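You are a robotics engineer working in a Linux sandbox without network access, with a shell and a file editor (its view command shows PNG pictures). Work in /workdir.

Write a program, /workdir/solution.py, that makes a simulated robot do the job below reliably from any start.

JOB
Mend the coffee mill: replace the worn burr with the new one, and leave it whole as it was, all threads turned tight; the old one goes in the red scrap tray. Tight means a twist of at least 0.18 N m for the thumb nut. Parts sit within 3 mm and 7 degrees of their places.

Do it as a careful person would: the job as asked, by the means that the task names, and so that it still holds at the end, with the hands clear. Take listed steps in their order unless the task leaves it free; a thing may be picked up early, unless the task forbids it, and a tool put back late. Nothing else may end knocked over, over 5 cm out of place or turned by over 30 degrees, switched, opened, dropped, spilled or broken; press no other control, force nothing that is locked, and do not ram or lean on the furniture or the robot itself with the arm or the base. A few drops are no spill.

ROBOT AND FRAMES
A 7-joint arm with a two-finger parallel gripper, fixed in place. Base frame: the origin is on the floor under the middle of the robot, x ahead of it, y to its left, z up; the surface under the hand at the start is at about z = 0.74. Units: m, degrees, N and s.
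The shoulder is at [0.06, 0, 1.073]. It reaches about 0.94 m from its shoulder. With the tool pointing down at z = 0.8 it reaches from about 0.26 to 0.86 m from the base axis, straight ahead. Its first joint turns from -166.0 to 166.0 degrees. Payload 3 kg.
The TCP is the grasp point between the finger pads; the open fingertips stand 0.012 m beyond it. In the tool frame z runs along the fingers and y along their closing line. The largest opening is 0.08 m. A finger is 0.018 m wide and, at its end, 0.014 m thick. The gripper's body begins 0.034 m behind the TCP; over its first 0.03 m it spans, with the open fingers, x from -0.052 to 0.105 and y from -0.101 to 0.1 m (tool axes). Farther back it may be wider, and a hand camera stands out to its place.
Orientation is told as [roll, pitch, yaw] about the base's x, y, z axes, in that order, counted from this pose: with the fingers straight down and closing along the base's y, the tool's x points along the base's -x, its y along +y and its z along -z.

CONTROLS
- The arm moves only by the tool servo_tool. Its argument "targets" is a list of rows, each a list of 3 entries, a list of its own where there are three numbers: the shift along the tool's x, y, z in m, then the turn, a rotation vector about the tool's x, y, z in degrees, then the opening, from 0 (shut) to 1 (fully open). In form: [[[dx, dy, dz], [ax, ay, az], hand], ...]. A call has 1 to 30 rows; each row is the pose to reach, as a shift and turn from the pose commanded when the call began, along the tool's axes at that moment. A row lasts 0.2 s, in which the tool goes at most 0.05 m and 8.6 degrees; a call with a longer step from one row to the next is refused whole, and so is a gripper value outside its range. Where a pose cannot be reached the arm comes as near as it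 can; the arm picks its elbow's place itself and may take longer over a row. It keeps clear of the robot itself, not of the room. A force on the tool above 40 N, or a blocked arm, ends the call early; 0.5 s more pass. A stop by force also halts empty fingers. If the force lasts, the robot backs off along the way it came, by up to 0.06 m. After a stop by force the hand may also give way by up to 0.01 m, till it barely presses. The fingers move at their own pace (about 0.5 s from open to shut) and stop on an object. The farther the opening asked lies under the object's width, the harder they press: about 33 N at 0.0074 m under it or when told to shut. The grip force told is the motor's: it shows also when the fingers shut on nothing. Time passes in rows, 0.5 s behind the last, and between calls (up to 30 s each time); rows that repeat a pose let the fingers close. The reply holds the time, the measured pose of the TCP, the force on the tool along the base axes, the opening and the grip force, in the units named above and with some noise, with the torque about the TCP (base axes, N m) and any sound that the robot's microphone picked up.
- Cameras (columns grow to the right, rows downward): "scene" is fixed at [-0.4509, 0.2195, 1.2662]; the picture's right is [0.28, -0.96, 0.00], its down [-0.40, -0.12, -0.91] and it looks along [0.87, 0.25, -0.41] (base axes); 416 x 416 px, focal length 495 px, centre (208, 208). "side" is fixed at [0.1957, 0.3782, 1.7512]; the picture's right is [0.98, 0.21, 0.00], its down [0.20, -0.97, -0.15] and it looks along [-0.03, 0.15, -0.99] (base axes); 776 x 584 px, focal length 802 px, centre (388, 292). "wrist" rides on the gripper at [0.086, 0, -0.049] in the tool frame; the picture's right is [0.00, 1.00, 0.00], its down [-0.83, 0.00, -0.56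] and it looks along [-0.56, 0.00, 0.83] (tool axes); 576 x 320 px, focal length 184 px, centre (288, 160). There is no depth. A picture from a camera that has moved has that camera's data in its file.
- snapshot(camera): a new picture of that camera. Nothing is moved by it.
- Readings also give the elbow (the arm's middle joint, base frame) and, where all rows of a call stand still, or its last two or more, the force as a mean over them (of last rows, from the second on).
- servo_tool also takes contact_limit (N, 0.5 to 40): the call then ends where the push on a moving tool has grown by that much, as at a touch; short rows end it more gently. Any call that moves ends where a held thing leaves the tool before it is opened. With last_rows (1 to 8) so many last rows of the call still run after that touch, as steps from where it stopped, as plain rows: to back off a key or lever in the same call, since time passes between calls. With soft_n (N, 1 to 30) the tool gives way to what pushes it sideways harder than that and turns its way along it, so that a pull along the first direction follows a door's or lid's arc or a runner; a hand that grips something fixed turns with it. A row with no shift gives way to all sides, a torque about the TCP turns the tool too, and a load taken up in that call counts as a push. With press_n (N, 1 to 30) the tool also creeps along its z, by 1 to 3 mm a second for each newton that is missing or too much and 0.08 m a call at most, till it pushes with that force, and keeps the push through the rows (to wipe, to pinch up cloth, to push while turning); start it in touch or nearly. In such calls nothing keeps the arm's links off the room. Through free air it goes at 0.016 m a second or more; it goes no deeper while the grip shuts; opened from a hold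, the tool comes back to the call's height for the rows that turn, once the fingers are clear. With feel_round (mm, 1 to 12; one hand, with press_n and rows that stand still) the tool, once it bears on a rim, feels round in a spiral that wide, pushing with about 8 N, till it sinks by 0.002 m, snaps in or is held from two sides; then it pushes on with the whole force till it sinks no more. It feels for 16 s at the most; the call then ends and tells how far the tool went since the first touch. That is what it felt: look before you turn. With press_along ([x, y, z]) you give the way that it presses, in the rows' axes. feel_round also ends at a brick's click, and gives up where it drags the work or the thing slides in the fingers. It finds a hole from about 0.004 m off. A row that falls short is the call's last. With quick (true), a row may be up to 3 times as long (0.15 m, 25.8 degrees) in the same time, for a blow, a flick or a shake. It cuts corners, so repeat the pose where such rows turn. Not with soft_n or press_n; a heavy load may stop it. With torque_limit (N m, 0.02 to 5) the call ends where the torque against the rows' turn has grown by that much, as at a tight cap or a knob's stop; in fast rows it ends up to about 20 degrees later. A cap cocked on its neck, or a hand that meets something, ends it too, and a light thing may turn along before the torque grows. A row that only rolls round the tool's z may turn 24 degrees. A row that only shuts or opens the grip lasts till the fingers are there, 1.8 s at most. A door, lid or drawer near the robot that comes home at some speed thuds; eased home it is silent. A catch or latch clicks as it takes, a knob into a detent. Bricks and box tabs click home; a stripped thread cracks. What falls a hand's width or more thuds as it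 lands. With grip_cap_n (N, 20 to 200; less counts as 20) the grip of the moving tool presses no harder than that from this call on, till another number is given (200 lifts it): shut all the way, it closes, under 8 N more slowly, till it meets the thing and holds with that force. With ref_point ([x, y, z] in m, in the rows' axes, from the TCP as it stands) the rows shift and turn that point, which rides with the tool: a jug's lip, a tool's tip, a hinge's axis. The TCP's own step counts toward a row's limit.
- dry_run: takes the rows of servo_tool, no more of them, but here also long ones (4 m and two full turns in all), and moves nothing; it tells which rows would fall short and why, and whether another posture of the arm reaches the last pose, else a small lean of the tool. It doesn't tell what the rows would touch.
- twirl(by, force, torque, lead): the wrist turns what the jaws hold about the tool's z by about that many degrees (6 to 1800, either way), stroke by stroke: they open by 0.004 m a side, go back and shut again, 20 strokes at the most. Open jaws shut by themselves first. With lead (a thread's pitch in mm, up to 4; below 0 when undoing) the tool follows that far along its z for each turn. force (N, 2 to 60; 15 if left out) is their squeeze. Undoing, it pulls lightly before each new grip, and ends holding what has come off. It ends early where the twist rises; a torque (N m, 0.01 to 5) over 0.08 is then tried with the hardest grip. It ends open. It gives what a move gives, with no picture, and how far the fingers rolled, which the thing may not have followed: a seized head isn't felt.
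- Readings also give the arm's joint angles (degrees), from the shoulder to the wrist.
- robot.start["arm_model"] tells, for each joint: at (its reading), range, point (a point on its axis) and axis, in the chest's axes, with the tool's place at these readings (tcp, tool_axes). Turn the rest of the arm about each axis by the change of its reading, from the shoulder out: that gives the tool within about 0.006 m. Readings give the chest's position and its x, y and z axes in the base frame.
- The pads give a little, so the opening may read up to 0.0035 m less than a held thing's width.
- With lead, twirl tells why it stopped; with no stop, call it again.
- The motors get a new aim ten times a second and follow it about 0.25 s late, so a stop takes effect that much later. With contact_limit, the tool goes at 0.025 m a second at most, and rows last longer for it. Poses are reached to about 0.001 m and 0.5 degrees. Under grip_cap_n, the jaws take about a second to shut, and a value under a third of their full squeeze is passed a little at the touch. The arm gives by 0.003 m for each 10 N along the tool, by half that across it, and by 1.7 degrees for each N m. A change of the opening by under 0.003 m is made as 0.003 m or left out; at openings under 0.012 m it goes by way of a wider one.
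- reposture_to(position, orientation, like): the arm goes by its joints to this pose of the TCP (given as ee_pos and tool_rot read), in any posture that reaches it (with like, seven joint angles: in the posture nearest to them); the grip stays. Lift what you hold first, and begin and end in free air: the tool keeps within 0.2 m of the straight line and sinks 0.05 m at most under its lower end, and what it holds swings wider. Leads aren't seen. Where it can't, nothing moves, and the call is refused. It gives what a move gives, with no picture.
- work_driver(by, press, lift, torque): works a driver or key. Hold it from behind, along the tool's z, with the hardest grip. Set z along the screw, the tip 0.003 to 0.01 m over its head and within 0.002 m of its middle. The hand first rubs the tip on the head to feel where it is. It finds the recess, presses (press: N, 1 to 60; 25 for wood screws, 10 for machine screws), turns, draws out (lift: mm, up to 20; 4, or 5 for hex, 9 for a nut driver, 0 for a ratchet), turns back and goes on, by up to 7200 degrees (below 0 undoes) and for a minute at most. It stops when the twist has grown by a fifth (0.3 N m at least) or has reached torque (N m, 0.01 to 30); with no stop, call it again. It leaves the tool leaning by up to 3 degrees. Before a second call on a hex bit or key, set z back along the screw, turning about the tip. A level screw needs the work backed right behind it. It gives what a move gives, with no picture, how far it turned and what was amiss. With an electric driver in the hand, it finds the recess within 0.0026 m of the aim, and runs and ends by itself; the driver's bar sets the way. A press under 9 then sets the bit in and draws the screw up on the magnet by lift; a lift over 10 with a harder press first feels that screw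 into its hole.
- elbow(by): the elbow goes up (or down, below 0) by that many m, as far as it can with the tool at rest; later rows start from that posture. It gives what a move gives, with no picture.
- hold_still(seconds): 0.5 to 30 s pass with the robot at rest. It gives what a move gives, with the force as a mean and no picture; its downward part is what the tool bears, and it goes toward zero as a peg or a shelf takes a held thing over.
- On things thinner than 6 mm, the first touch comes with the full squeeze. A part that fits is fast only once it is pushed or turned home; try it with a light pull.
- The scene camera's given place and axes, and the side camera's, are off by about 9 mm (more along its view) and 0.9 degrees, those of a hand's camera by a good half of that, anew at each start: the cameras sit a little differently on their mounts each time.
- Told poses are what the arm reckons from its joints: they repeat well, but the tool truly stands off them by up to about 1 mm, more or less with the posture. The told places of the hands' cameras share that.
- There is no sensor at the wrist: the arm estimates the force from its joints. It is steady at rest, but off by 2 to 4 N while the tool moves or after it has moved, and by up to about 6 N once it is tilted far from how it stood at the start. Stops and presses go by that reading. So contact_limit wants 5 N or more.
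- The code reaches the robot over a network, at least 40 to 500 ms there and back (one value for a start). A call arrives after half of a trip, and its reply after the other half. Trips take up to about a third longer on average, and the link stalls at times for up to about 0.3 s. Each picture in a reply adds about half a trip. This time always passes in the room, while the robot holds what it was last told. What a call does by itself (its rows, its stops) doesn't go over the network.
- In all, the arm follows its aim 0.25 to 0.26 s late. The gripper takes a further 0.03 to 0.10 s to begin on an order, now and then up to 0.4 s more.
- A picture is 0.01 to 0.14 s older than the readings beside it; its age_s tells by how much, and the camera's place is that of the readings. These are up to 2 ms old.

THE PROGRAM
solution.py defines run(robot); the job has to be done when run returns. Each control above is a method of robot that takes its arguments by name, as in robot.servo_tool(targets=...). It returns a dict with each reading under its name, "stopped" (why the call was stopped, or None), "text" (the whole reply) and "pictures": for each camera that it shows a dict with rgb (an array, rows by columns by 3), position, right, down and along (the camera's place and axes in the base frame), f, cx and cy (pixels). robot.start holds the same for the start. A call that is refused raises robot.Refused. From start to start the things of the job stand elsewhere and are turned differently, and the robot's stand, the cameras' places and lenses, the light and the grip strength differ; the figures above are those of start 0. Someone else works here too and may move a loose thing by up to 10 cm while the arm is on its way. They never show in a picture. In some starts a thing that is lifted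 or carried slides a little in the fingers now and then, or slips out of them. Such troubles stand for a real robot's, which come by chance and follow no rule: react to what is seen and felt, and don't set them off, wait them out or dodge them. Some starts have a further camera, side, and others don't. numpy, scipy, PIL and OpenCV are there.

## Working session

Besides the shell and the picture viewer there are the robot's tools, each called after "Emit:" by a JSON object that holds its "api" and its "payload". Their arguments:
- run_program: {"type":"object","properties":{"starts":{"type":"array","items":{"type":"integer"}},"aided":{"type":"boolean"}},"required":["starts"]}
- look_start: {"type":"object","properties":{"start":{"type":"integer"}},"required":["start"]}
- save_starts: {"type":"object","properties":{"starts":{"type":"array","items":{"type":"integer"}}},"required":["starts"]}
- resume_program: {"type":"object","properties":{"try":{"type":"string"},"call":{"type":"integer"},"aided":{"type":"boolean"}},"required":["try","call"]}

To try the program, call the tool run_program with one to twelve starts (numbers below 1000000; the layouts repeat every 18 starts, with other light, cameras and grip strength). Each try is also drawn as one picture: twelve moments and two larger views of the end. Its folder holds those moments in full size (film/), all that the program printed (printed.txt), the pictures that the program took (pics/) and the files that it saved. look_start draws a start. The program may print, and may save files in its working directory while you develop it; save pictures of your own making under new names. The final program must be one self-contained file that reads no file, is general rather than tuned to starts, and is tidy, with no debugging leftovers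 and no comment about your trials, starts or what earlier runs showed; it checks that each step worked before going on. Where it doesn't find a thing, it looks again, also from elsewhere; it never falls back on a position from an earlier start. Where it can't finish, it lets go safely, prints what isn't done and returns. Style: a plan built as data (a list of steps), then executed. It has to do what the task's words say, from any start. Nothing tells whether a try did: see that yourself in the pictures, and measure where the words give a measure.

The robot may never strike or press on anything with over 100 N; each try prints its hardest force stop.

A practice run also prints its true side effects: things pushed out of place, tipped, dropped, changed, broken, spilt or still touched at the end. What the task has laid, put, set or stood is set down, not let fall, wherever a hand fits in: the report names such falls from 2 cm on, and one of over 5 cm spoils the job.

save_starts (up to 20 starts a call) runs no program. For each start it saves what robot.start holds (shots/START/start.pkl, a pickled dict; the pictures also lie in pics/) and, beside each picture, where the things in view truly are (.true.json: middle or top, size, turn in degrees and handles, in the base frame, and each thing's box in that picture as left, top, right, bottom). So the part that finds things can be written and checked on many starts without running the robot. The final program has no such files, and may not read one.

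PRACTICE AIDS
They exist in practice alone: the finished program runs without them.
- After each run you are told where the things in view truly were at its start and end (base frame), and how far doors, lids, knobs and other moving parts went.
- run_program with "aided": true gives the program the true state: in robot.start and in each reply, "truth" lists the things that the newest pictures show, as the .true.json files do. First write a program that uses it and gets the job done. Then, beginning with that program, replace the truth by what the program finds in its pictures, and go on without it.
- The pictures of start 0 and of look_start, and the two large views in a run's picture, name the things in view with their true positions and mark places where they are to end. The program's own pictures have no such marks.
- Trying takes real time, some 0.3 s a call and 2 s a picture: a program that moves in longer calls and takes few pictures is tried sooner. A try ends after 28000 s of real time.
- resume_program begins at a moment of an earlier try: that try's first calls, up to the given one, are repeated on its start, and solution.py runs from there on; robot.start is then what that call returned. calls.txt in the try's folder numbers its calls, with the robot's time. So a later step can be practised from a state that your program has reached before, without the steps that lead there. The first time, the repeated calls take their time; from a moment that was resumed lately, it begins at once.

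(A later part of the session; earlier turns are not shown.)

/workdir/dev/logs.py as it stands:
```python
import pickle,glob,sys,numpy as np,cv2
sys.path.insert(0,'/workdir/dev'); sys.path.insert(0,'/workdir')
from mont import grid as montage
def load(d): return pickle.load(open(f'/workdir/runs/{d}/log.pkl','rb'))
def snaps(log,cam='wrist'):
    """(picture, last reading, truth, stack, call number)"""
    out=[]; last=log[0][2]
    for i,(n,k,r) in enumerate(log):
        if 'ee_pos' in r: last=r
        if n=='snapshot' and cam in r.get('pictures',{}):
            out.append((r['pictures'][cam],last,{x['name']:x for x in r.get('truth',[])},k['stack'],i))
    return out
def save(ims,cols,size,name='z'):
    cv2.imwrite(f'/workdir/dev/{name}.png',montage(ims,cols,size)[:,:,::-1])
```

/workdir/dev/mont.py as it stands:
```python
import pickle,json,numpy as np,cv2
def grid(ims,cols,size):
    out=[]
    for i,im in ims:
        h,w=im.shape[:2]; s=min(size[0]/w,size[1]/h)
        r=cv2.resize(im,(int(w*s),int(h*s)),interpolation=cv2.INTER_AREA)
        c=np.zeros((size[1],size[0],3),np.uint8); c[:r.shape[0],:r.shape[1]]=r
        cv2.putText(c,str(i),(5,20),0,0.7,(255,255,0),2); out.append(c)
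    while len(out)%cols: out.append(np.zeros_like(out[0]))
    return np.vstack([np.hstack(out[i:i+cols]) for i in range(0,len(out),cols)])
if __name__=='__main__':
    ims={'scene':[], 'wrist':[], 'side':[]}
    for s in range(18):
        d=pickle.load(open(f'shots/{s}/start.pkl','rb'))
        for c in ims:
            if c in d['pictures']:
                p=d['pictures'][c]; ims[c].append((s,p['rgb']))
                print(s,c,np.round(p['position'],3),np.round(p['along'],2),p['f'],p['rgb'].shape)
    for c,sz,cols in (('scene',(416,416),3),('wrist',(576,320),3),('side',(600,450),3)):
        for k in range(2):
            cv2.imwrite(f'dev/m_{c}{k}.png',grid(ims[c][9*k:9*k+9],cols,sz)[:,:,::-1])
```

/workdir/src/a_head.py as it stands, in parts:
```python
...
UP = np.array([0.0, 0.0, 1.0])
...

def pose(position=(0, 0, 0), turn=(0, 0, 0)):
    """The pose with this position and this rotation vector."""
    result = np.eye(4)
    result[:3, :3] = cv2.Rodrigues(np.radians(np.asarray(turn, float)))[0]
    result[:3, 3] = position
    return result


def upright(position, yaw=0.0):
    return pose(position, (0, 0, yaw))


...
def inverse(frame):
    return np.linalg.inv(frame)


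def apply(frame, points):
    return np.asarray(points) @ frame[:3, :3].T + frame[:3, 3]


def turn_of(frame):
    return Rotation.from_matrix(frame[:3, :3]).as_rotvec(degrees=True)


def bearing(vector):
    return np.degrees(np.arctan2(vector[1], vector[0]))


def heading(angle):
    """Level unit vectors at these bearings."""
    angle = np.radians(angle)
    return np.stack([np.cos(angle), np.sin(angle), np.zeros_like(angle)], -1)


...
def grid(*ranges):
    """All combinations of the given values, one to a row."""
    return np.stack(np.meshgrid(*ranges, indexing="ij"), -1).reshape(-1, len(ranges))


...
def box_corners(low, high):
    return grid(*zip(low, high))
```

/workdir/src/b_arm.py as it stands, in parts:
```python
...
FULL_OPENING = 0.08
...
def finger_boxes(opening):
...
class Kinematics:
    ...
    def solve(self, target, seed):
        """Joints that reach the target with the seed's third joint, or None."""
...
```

View /workdir/dev/z.png

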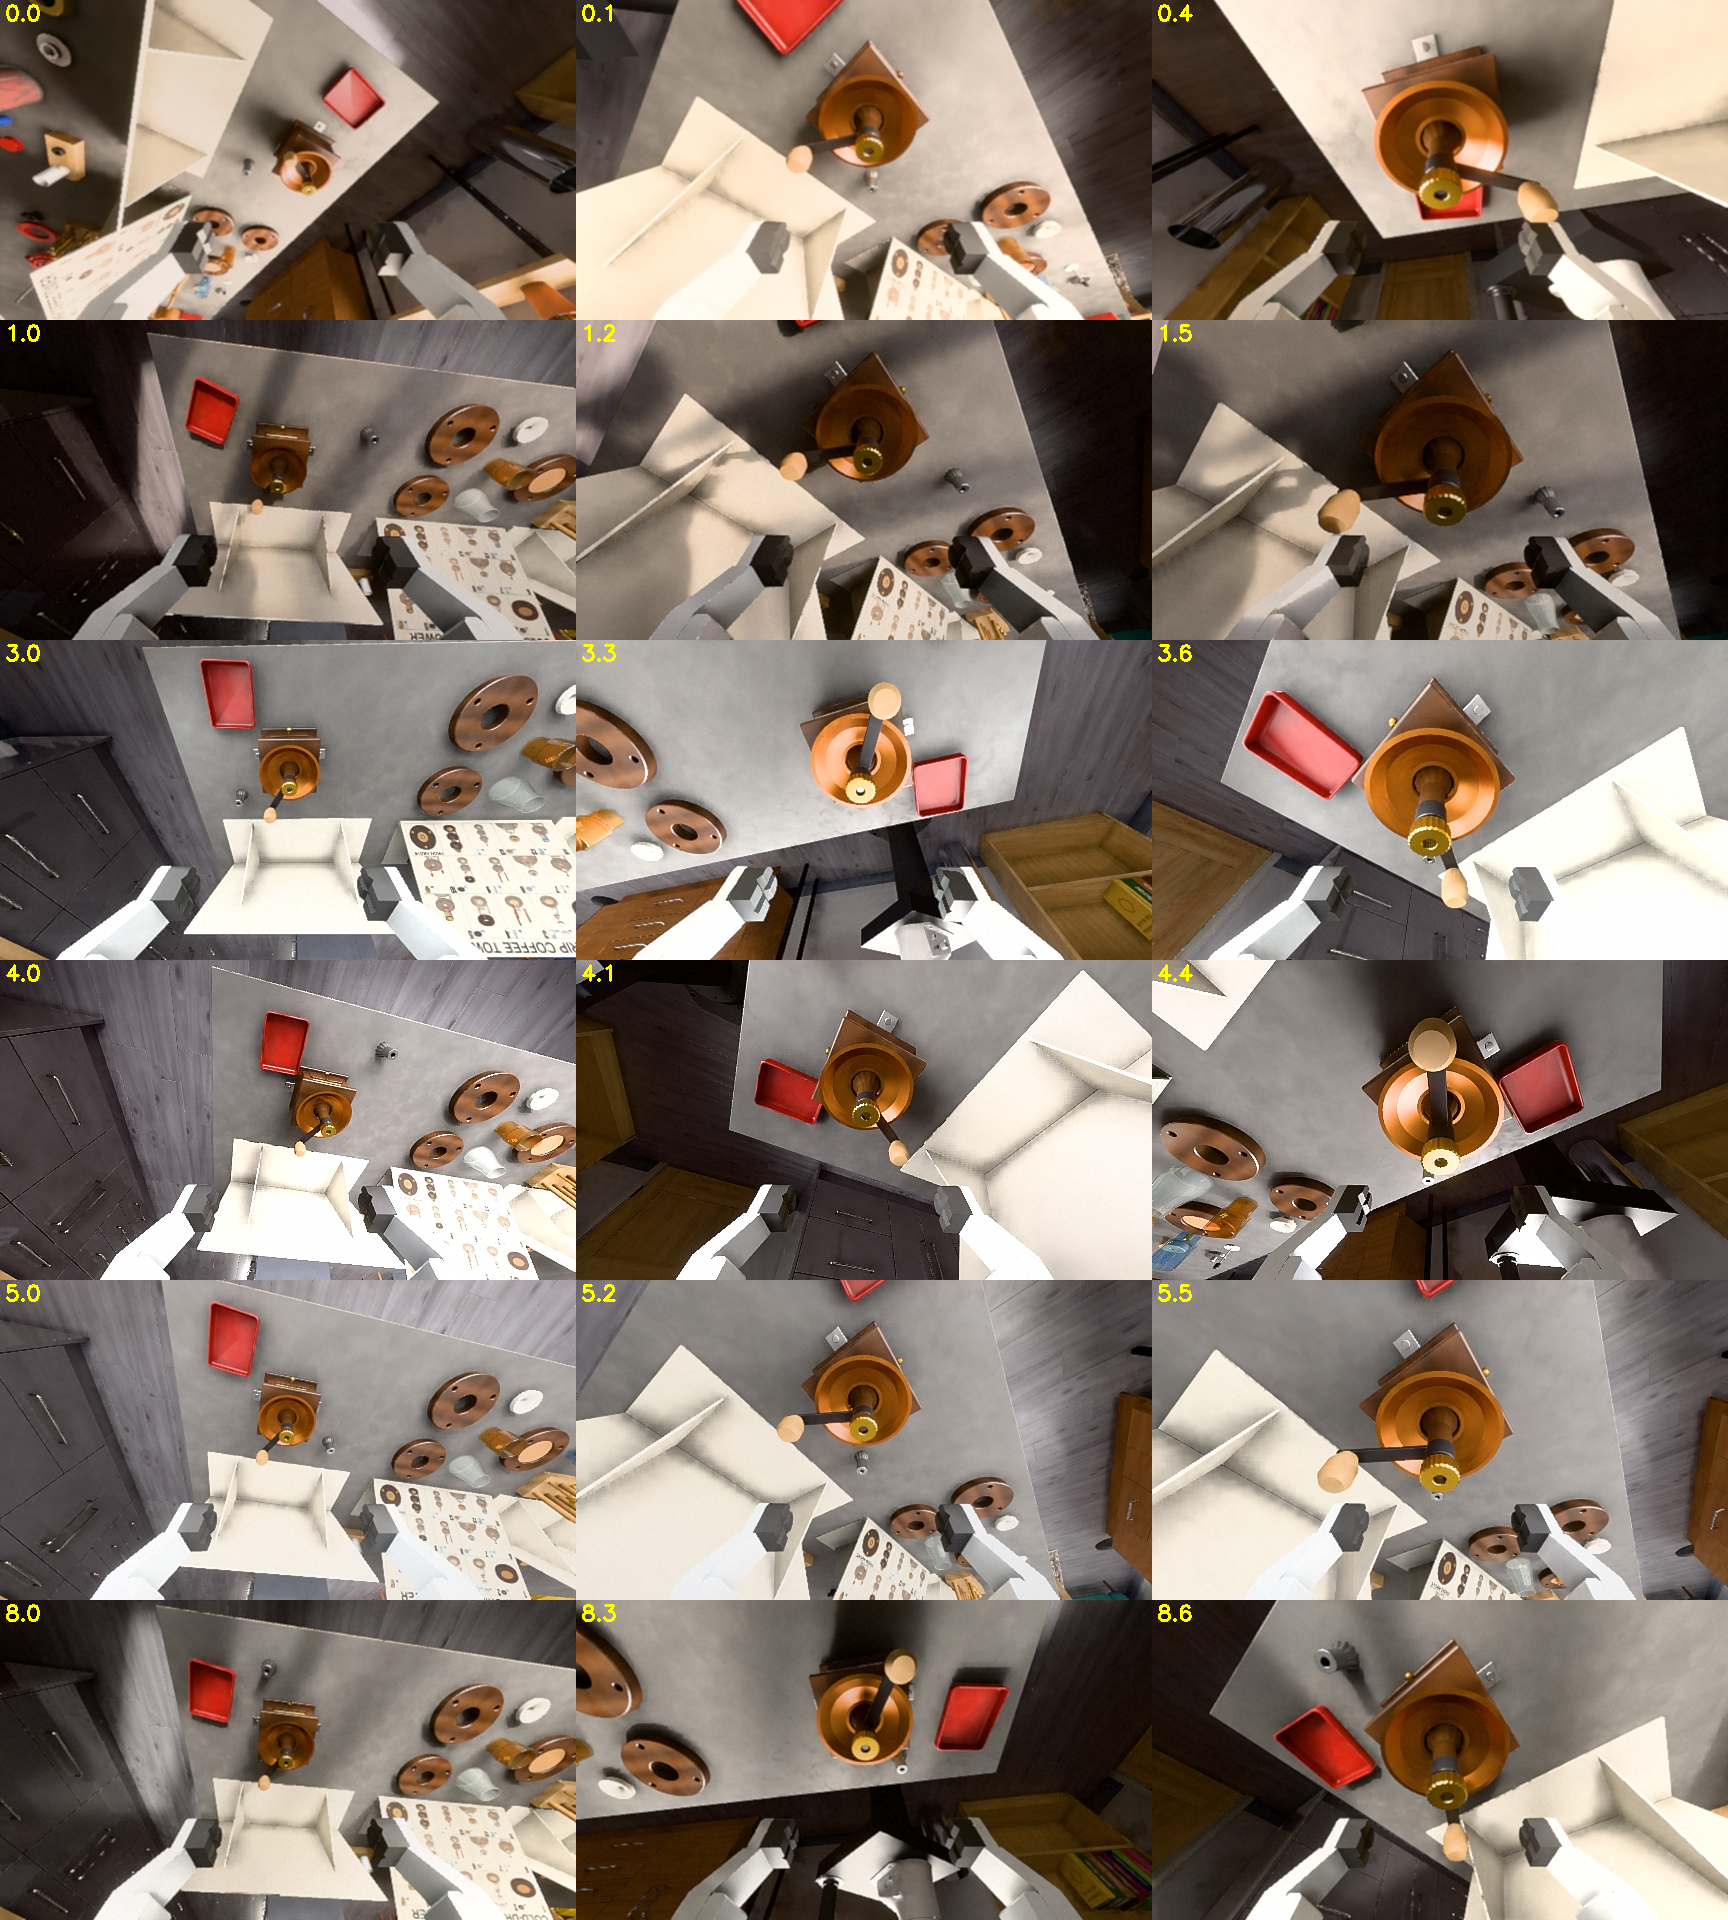

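```bash
cd /workdir; cat > src/c_shapes.py <<'E'

# ------------------------------------------------------------------------------ shapes

class Lathe:
    """A solid turned about an upright axis from (radius, height) corners, foot first."""

    def __init__(self, corners, bore=0.0, rings=None, at=(0, 0, 0)):
        self.radii, self.heights = np.transpose(corners) / 1000
        self.bore, self.at = bore / 1000, np.divide(at, 1000)
        ends = [(bore, corners[0][1]), (bore, corners[-1][1])] if bore else []
        self.rings = np.divide(list(corners if rings is None else rings) + ends, 1000)

    def contains(self, points):
        x, y, z = np.moveaxis(points - self.at, -1, 0)
        radius = np.hypot(x, y)
        return ((z > self.heights[0] + 2e-4) & (z < self.heights[-1] - 2e-4) & (radius > self.bore + 2e-4)
                & (radius < np.interp(z, self.heights, self.radii) - 2e-4))

    def lines(self, eye, spacing):
        """Points and tangents of its rings and of its flanks as seen from the eye."""
        for radius, height in self.rings:
            count = int(max(10, 2 * np.pi * radius / spacing))
            angles = np.arange(count) * 360 / count
            yield self.at + radius * heading(angles) + height * UP, heading(angles + 90)
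        eye = eye - self.at
        for r0, r1, z0, z1 in zip(self.radii, self.radii[1:], self.heights, self.heights[1:]):
            cosine = (r0 + (r1 - r0) / (z1 - z0) * (eye[2] - z0)) / max(np.hypot(*eye[:2]), 1e-6)
            if abs(cosine) < 1:
                for side in (-1, 1):
                    out = heading(bearing(eye) + side * np.degrees(np.arccos(cosine)))
                    yield segment(self.at + r0 * out + z0 * UP, self.at + r1 * out + z1 * UP, spacing)

    def surface(self, spacing):
        count = int(np.ceil(np.ptp(self.heights) / spacing)) + 1
        rings = []
        for z in np.linspace(self.heights[0], self.heights[-1], count):
            radius = np.interp(z, self.heights, self.radii)
            angles = np.linspace(0, 360, int(2 * np.pi * radius / spacing) + 6, endpoint=False)
            rings.append(self.at + radius * heading(angles) + z * UP)
        return np.vstack(rings)


class Block:
    """A box between two corners."""

    def __init__(self, low, high):
        self.low, self.high = np.divide(low, 1000), np.divide(high, 1000)

    def contains(self, points):
        return np.all((points > self.low + 2e-4) & (points < self.high - 2e-4), -1)

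    def lines(self, eye, spacing):
        corners = box_corners(self.low, self.high)
        for i in range(8):
            for bit in (1, 2, 4):
                if not i & bit:
                    yield segment(corners[i], corners[i | bit], spacing)

    def surface(self, spacing):
        points = grid(*(np.linspace(a, b, int(np.ceil((b - a) / spacing)) + 1) for a, b in zip(self.low, self.high)))
        return points[~self.contains(points)]


class Sheet:
    """A flat, convex piece of card; it hides nothing."""

    def __init__(self, *corners):
        self.corners = np.divide(corners, 1000)

    def contains(self, points):
        return np.zeros(points.shape[:-1], bool)

    def lines(self, eye, spacing):
        for a, b in zip(self.corners, np.roll(self.corners, 1, 0)):
            yield segment(a, b, spacing)

    def surface(self, spacing):
        a, b, c, d = self.corners[[0, 1, 2, -1]]
        s, t = grid(*(np.linspace(0, 1, int(np.linalg.norm(e) / spacing) + 2) for e in (b - a, d - a))).T[..., None]
        return (a + s * (b - a)) * (1 - t) + (d + s * (c - d)) * t


def segment(a, b, spacing):
    length = np.linalg.norm(b - a)
    count = int(round(length / spacing))
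    return a + np.outer((np.arange(count) + 0.5) / max(count, 1), b - a), np.tile((b - a) / length, (count, 1))


class Shape:
    """Solids, given in millimetres, that make up one rigid thing."""

    def __init__(self, *solids, spacing=0.002):
        self.solids, self.spacing = solids, spacing
        self.cloud = np.vstack([solid.surface(max(0.006, spacing)) for solid in solids])
        self.box = self.cloud.min(0), self.cloud.max(0)

    def __add__(self, other):
        return Shape(*self.solids, *other.solids, spacing=max(self.spacing, other.spacing))

    def hides(self, points, eye, reach=0.1):
        """Which of the points it hides from the eye."""
        rays = eye - points
        rays /= np.linalg.norm(rays, axis=1, keepdims=True)
        samples = points[:, None] + rays[:, None] * np.geomspace(0.001, reach, 28)[:, None]
        return np.any([solid.contains(samples).any(1) for solid in self.solids], 0)

    def outline(self, eye, spacing=None):
        """The edges that the eye sees, as points and tangents in the shape's own frame."""
        lines = [line for solid in self.solids for line in solid.lines(eye, spacing or self.spacing)]
        points, tangents = map(np.vstack, zip(*lines))
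        seen = ~self.hides(points, eye)
        return points[seen], tangents[seen]

E
cat > src/d_vision.py <<'E'

# ------------------------------------------------------------------------------ seeing

class View:
    """A picture and the place of its camera."""

    def __init__(self, picture, mount=np.eye(4), tool=None, opening=FULL_OPENING):
        self.told = pose(picture["position"])
        self.told[:3, :3] = np.transpose([picture["right"], picture["down"], picture["along"]])
        self.frame = self.told @ mount
        self.focal, self.centre = picture["f"], np.array([picture["cx"], picture["cy"]]) - 0.5
        self.tool = tool
        self.rgb = cv2.GaussianBlur(np.asarray(picture["rgb"], np.float32) / 255, (0, 0), 0.6)
        self.tone = np.log(self.rgb + 0.12)
        self.tone += 0.8 * (self.tone - self.tone.mean(2, keepdims=True))
        self.usable = np.ones(self.rgb.shape[:2], np.float32)
        if tool is not None:
            for box in finger_boxes(opening):
                corners = self.project(apply(tool, box_corners(*box)))
                cv2.fillConvexPoly(self.usable, cv2.convexHull(corners.round().astype(np.int32)), 0)
        dx, dy = (cv2.Scharr(self.tone, -1, *order, scale=1 / 32) for order in ((1, 0), (0, 1)))
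        twice = np.dstack([(dx * dx - dy * dy).mean(2), 2 * (dx * dy).mean(2)])
        self.energy = (dx * dx + dy * dy).mean(2)
        self.grain = twice * (self.usable / (self.energy + 0.03 ** 2))[..., None]

    @property
    def eye(self):
        return self.frame[:3, 3]

    def project(self, points, frame=None):
        frame = self.frame if frame is None else frame
        local = (points - frame[:3, 3]) @ frame[:3, :3]
        return self.centre + self.focal * local[..., :2] / np.maximum(local[..., 2:], 1e-3)

    def normals(self, points, tangents):
        along = self.project(points + 1e-4 * tangents) - self.project(points)
        along /= np.linalg.norm(along, axis=-1, keepdims=True) + 1e-12
        return along[..., ::-1] * (1, -1)

    def pixel_size(self, point):
        return np.linalg.norm(point - self.eye) / self.focal

    @staticmethod
    def sample(image, pixels):
        flat = np.clip(pixels, -9, 9999).astype(np.float32).reshape(-1, 2)
        padded = np.resize(flat, (len(flat) // 1000 + 1, 1000, 2))
        values = cv2.remap(image, padded, None, cv2.INTER_LINEAR).reshape(-1, *image.shape[2:])
        return values[:len(flat)].reshape(pixels.shape[:-1] + image.shape[2:])

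    def sees(self, points):
        return self.sample(self.usable, self.project(points)) > 0.99

    def edges(self, points, tangents, reach):
        """For each point of an outline: the best edge across it, its normal and its weight."""
        pixels, normals = self.project(points), self.normals(points, tangents)
        steps = np.arange(-reach - 1, reach + 1.25, 0.5)
        line = pixels[:, None] + steps[:, None] * normals[:, None]
        sideways = normals[:, None, ::-1] * (1, -1)
        profile = sum(self.sample(self.tone, line + side * sideways) for side in (-0.8, 0, 0.8)) / 3
        slope = np.linalg.norm(profile[:, 2:] - profile[:, :-2], axis=2) / np.sqrt(3)
        before, here, after = slope[:, :-2], slope[:, 1:-1], slope[:, 2:]
        steps = steps[2:-2]
        merit = np.sqrt(here) * np.exp(-(steps / reach) ** 2) * (here >= before) * (here > after)
        best = np.arange(len(points)), merit.argmax(1)
        bend = np.maximum(2 * here[best] - before[best] - after[best], 1e-6)
        offset = steps[best[1]] + np.clip(0.25 * (after[best] - before[best]) / bend, -0.25, 0.25)
        found = pixels + offset[:, None] * normals
        weight = here[best] ** 2 / (here[best] ** 2 + 0.05 ** 2) * (merit[best] > 0)
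        return found, normals, weight * (self.sample(self.usable, line[:, [0, -1]]).min(1) > 0.99)

    def outline(self, shape, frame, hidden_by=(), spacing=None):
        """The edges of a shape at this pose that nothing hides, in the base frame."""
        points, tangents = shape.outline(apply(inverse(frame), self.eye), spacing)
        points, tangents = apply(frame, points), tangents @ frame[:3, :3].T
        seen = np.ones(len(points), bool)
        for other, place in hidden_by:
            back = inverse(place)
            seen &= ~other.hides(apply(back, points), apply(back, self.eye), 0.3)
        return points[seen], tangents[seen]

    def agreement(self, points, tangents, grain=None):
        """How well the picture's edges run along an outline, point by point (1 at best)."""
        nx, ny = np.moveaxis(self.normals(points, tangents), -1, 0)
        field = self.sample(self.grain if grain is None else grain, self.project(points))
        return field[..., 0] * (nx * nx - ny * ny) + field[..., 1] * 2 * nx * ny


def robust_step(residual, weight, spread, values, tolerance):
    """One Gauss-Newton step on pixel residuals, with a prior that holds the values near zero."""
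    here = residual(values)
    jacobian = np.transpose([(residual(values + 1e-3 * unit) - here) / 1e-3 for unit in np.diag(spread)])
    step = np.zeros(len(values))
    for _ in range(4):
        trust = weight / (1 + ((here + jacobian @ step) / tolerance) ** 2) ** 2
        normal = jacobian.T * trust @ jacobian + np.eye(len(values))
        step = -np.linalg.solve(normal, jacobian.T * trust @ here + values / spread)
    return values + step * spread


def fit(views, shape, frame, spread, reaches=(4, 3, 2, 1.5), hidden_by=()):
    """Refines a shape's pose; spread tells how far it may shift and turn in its own axes."""
    spread, values = np.maximum(spread, 1e-6), np.zeros(6)
    for reach in reaches:
        now, matches = frame @ pose(values[:3], values[3:]), []
        for view in views:
            points, tangents = view.outline(shape, now, hidden_by)
            matches.append((view, apply(inverse(now), points), *view.edges(points, tangents, reach)))

        def residual(trial):
            moved = frame @ pose(trial[:3], trial[3:])
            return np.concatenate([np.sum((view.project(apply(moved, points)) - found) * normals, 1)
                                   for view, points, found, normals, _ in matches])

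        values = robust_step(residual, np.concatenate([m[-1] for m in matches]), spread, values, reach / 2)
    return frame @ pose(values[:3], values[3:])


def calibrate(views, shape, frame, reaches=(9, 6, 4, 3, 2, 1.5, 1.5)):
    """The error of the hand camera's mount and the pose of a fixed shape, from views all round it."""
    spread, values = np.array([0.01] * 3 + [1.0] * 3 + [0.02, 0.02, 10.0]), np.zeros(9)

    def poses(trial):
        return pose(trial[:3], trial[3:6]), frame @ upright((*trial[6:8], 0), trial[8])

    for reach in reaches:
        (mount, now), matches = poses(values), []
        for view in views:
            view.frame = view.told @ mount
            points, tangents = view.outline(shape, now)
            matches.append((view, apply(inverse(now), points), *view.edges(points, tangents, reach)))

        def residual(trial):
            mount, moved = poses(trial)
            return np.concatenate([np.sum((view.project(apply(moved, points), view.told @ mount) - found) * normals, 1)
                                   for view, points, found, normals, _ in matches])

        values = robust_step(residual, np.concatenate([m[-1] for m in matches]), spread, values, reach / 2)
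    mount, frame = poses(values)
    for view in views:
        view.frame = view.told @ mount
    return mount, frame

E
cat >> dev/logs.py <<'E'
def build(*extra):
    import types
    src=''.join(open(f).read() for f in sorted(glob.glob('/workdir/src/*.py')))
    m=types.ModuleType('sol'); sys.modules['sol']=m; open('/tmp/sol.py','w').write(src); exec(compile(src,'/tmp/sol.py','exec'),m.__dict__); return m
S=build()
def tool_of(r):
    f=S.pose(r['ee_pos']); f[:3,:3]=S.Rotation.from_euler('xyz',r['tool_rot'],degrees=True).as_matrix(); return f@S.FINGERS_DOWN
def overlay(view,items,centre=None,half=60,k=5):
    im=(np.clip(view.rgb,0,1)*255).astype(np.uint8)
    if centre is None: u0=v0=0
    else:
        u0,v0=(view.project(np.array(centre))-half).round().astype(int)
        im=cv2.getRectSubPix(im,(2*half+1,2*half+1),(float(u0+half),float(v0+half)))
    im=cv2.resize(im,None,fx=k,fy=k,interpolation=cv2.INTER_CUBIC)
    for shape,frame in items:
        p,t=view.outline(shape,frame)
        for u in (view.project(p)-(u0,v0)+.5)*k:
            if abs(u).max()<5000: cv2.circle(im,(int(u[0]),int(u[1])),1,(0,255,255),-1)
    return im
E
cat > dev/t1.py <<'E'
from logs import *
L,B=S.Lathe,S.Block
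NUT=L([(12.5,143),(12.5,158)],bore=4.2)
HOP=L([(24,82),(24,90),(50,108)],rings=[(50,108)])
BOX=S.Shape(B((-53,-53,75),(53,53,82)),HOP,NUT,spacing=.003)
ims=[]
for s in (3,5):
    sn=snaps(load(f'009_start{s}')); T=sn[0][2]
    V=[S.View(p,tool=tool_of(r)) for p,r,*_ in sn]
    fr=S.upright((*T['thumb nut']['centre'][:2],.74),T['worn burr']['yaw']+90)
    mount,f2=S.calibrate(V[1:],S.Shape(NUT,HOP),fr)
    print(np.round(mount[:3,3]*1e3,2),np.round(S.turn_of(mount),2),np.round((f2-fr)[:3,3]*1e3,2))
    ims+=[(s,overlay(V[i],[(BOX,f2)],f2[:3,3]+(0,0,.1),100,3)) for i in (1,4,6)]
save(ims,3,(603,603))
E
cd dev; python3 t1.py
```

```text
[3.86 1.42 7.16] [ 0.63  0.25 -0.07] [ 0.67 -0.41  0.  ]
[ 0.16 -2.13 -1.68] [ 0.07 -0.13 -0.04] [0.76 0.28 0.  ]
```

View /workdir/dev/z.png

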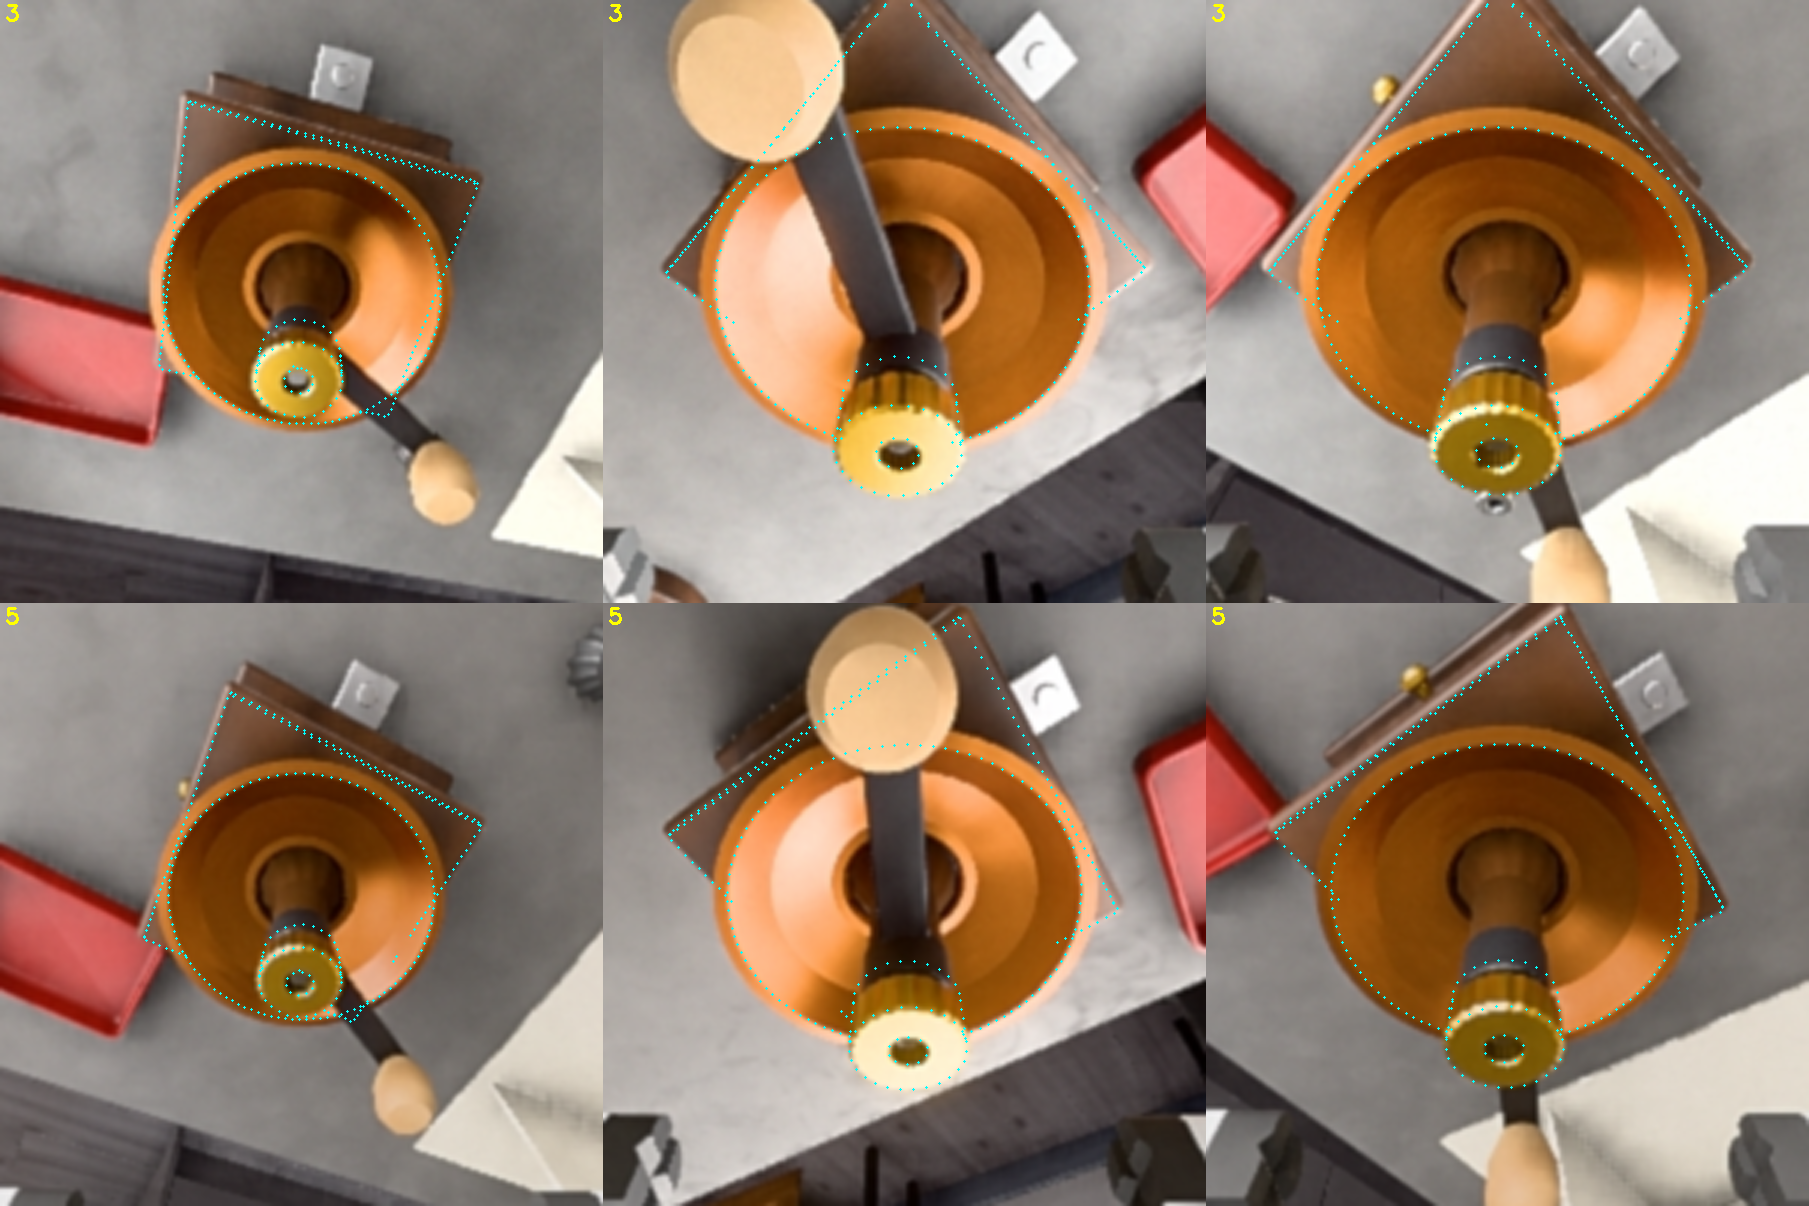

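```bash
cd /workdir/dev; cat > t2.py <<'E'
from logs import *
from scipy.ndimage import maximum_filter
L,B=S.Lathe,S.Block
NUT=L([(12.5,146),(12.5,158)],bore=4.2,rings=[(12.5,158)])
HOP=L([(24,82),(24,90),(54,107)],rings=[(50,107),(54,107)])
TOP=B((-55,-55,76),(55,55,80))
full=S.Shape(NUT,HOP,TOP,L([(11,100),(11,143)],rings=[]))
rs=np.arange(2,62,.25)/1e3; zs=np.arange(-4,165,.5)/1e3
A=np.zeros((len(zs),len(rs)));Q=A.copy();n=0
for s in (1,2,3,4,5,6,8,9,10,11,12):
    sn=snaps(load(f'009_start{s}')); T=sn[0][2]
    V=[S.View(p,tool=tool_of(r)) for p,r,*_ in sn]
    fr=S.upright((*T['thumb nut']['centre'][:2],.74),T['worn burr']['yaw']+90)
    mount,f2=S.calibrate(V[1:],S.Shape(NUT,HOP),fr,reaches=(12,9,6,4,3,2,1.5,1.5))
    print(s,np.round(mount[:3,3]*1e3,2),np.round(S.turn_of(mount),2),np.round((f2-fr)[:3,3]*1e3,2))
    f2[:3,:3]=fr[:3,:3]
    ang=np.arange(0,360,10.)
    sq=np.vstack([np.c_[np.ones(9),np.linspace(-.9,.9,9),np.zeros(9)]@S.upright(turn:=(0,0,0),k*90)[:3,:3].T for k in range(4)])
    sqt=np.vstack([np.tile([0,1.,0],(9,1))@S.upright((0,0,0),k*90)[:3,:3].T for k in range(4)])
    for v in V[1:]:
        for M,d,t in ((A,S.heading(ang),S.heading(ang+90)),(Q,sq,sqt)):
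            P=S.apply(f2,rs[None,:,None,None]*d[None,None]+zs[:,None,None,None]*S.UP); Tn=np.broadcast_to(t@f2[:3,:3].T,P.shape)
            u=v.project(P); nn=v.normals(P,Tn)
            g=np.linalg.norm(v.sample(v.tone,u+.5*nn)-v.sample(v.tone,u-.5*nn),axis=-1)
            M+=np.sqrt(g).mean(-1)
        n+=1
ims=[]
for M,name in ((A,'ring'),(Q,'square')):
    M/=n; pk=(M==maximum_filter(M,(15,9)))&(M>np.percentile(M,80))
    print(name,[(float(rs[j]*1e3),float(zs[i]*1e3),round(float(M[i,j]),2)) for i,j in sorted(zip(*np.nonzero(pk)),key=lambda x:-M[x])[:16]])
E
python3 t2.py
```

```text
1 [-2.5   3.05  7.78] [-0.24 -0.49 -0.21] [1.43 0.47 0.  ]
2 [2.99 3.23 0.18] [ 1.51 -2.86 -2.03] [ 0.06 -0.84  0.  ]
3 [3.96 0.59 8.06] [ 0.47  0.21 -0.04] [ 0.59 -0.33  0.  ]
4 [ 0.22 -4.47 -3.85] [ 0.14 -0.4  -0.07] [-1.55  0.53  0.  ]
5 [ 0.21 -2.51 -0.92] [ 0.02 -0.18  0.08] [0.77 0.23 0.  ]
6 [-2.37 -4.92 -1.38] [-0.31 -0.22 -0.15] [ 1.69 -1.23  0.  ]
8 [-4.08 -0.13  1.13] [-0.31  0.25  0.07] [1.86 0.54 0.  ]
9 [ 0.19  4.9  -5.2 ] [-0.47  0.23  0.09] [ 0.23 -0.58  0.  ]
10 [ 3.8  -3.45 -2.64] [ 0.49  0.02 -0.11] [-0.67  0.3   0.  ]
11 [ 0.43 -2.55  8.33] [0.22 0.42 0.15] [1.27 0.28 0.  ]
12 [-4.4  -0.96  0.27] [-0.13  0.2   0.1 ] [-0.31 -0.83  0.  ]
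ring [(3.75, 157.0, 0.67), (19.0, 87.0, 0.62), (11.75, 157.5, 0.61), (13.0, 156.0, 0.61), (50.0, 107.5, 0.58), (54.0, 107.0, 0.56), (2.0, 132.0, 0.48), (11.5, 145.0, 0.48), (7.0, 138.0, 0.47), (23.0, 87.5, 0.45), (9.0, 151.5, 0.45), (12.0, 130.0, 0.44), (3.25, 142.0, 0.43), (9.0, 121.5, 0.43), (40.25, 96.0, 0.42), (45.25, 117.5, 0.39)]
square [(3.5, 157.0, 0.61), (11.0, 157.0, 0.51), (2.0, 131.5, 0.49), (17.25, 87.5, 0.46), (6.0, 137.0, 0.45), (7.75, 150.5, 0.44), (9.25, 142.5, 0.44), (55.75, 77.5, 0.44), (3.0, 142.0, 0.42), (8.0, 122.0, 0.41), (10.5, 128.5, 0.41), (58.0, 6.0, 0.39), (49.25, 107.5, 0.38), (6.75, 162.5, 0.37), (53.25, 102.0, 0.37), (54.75, 57.0, 0.36)]
```

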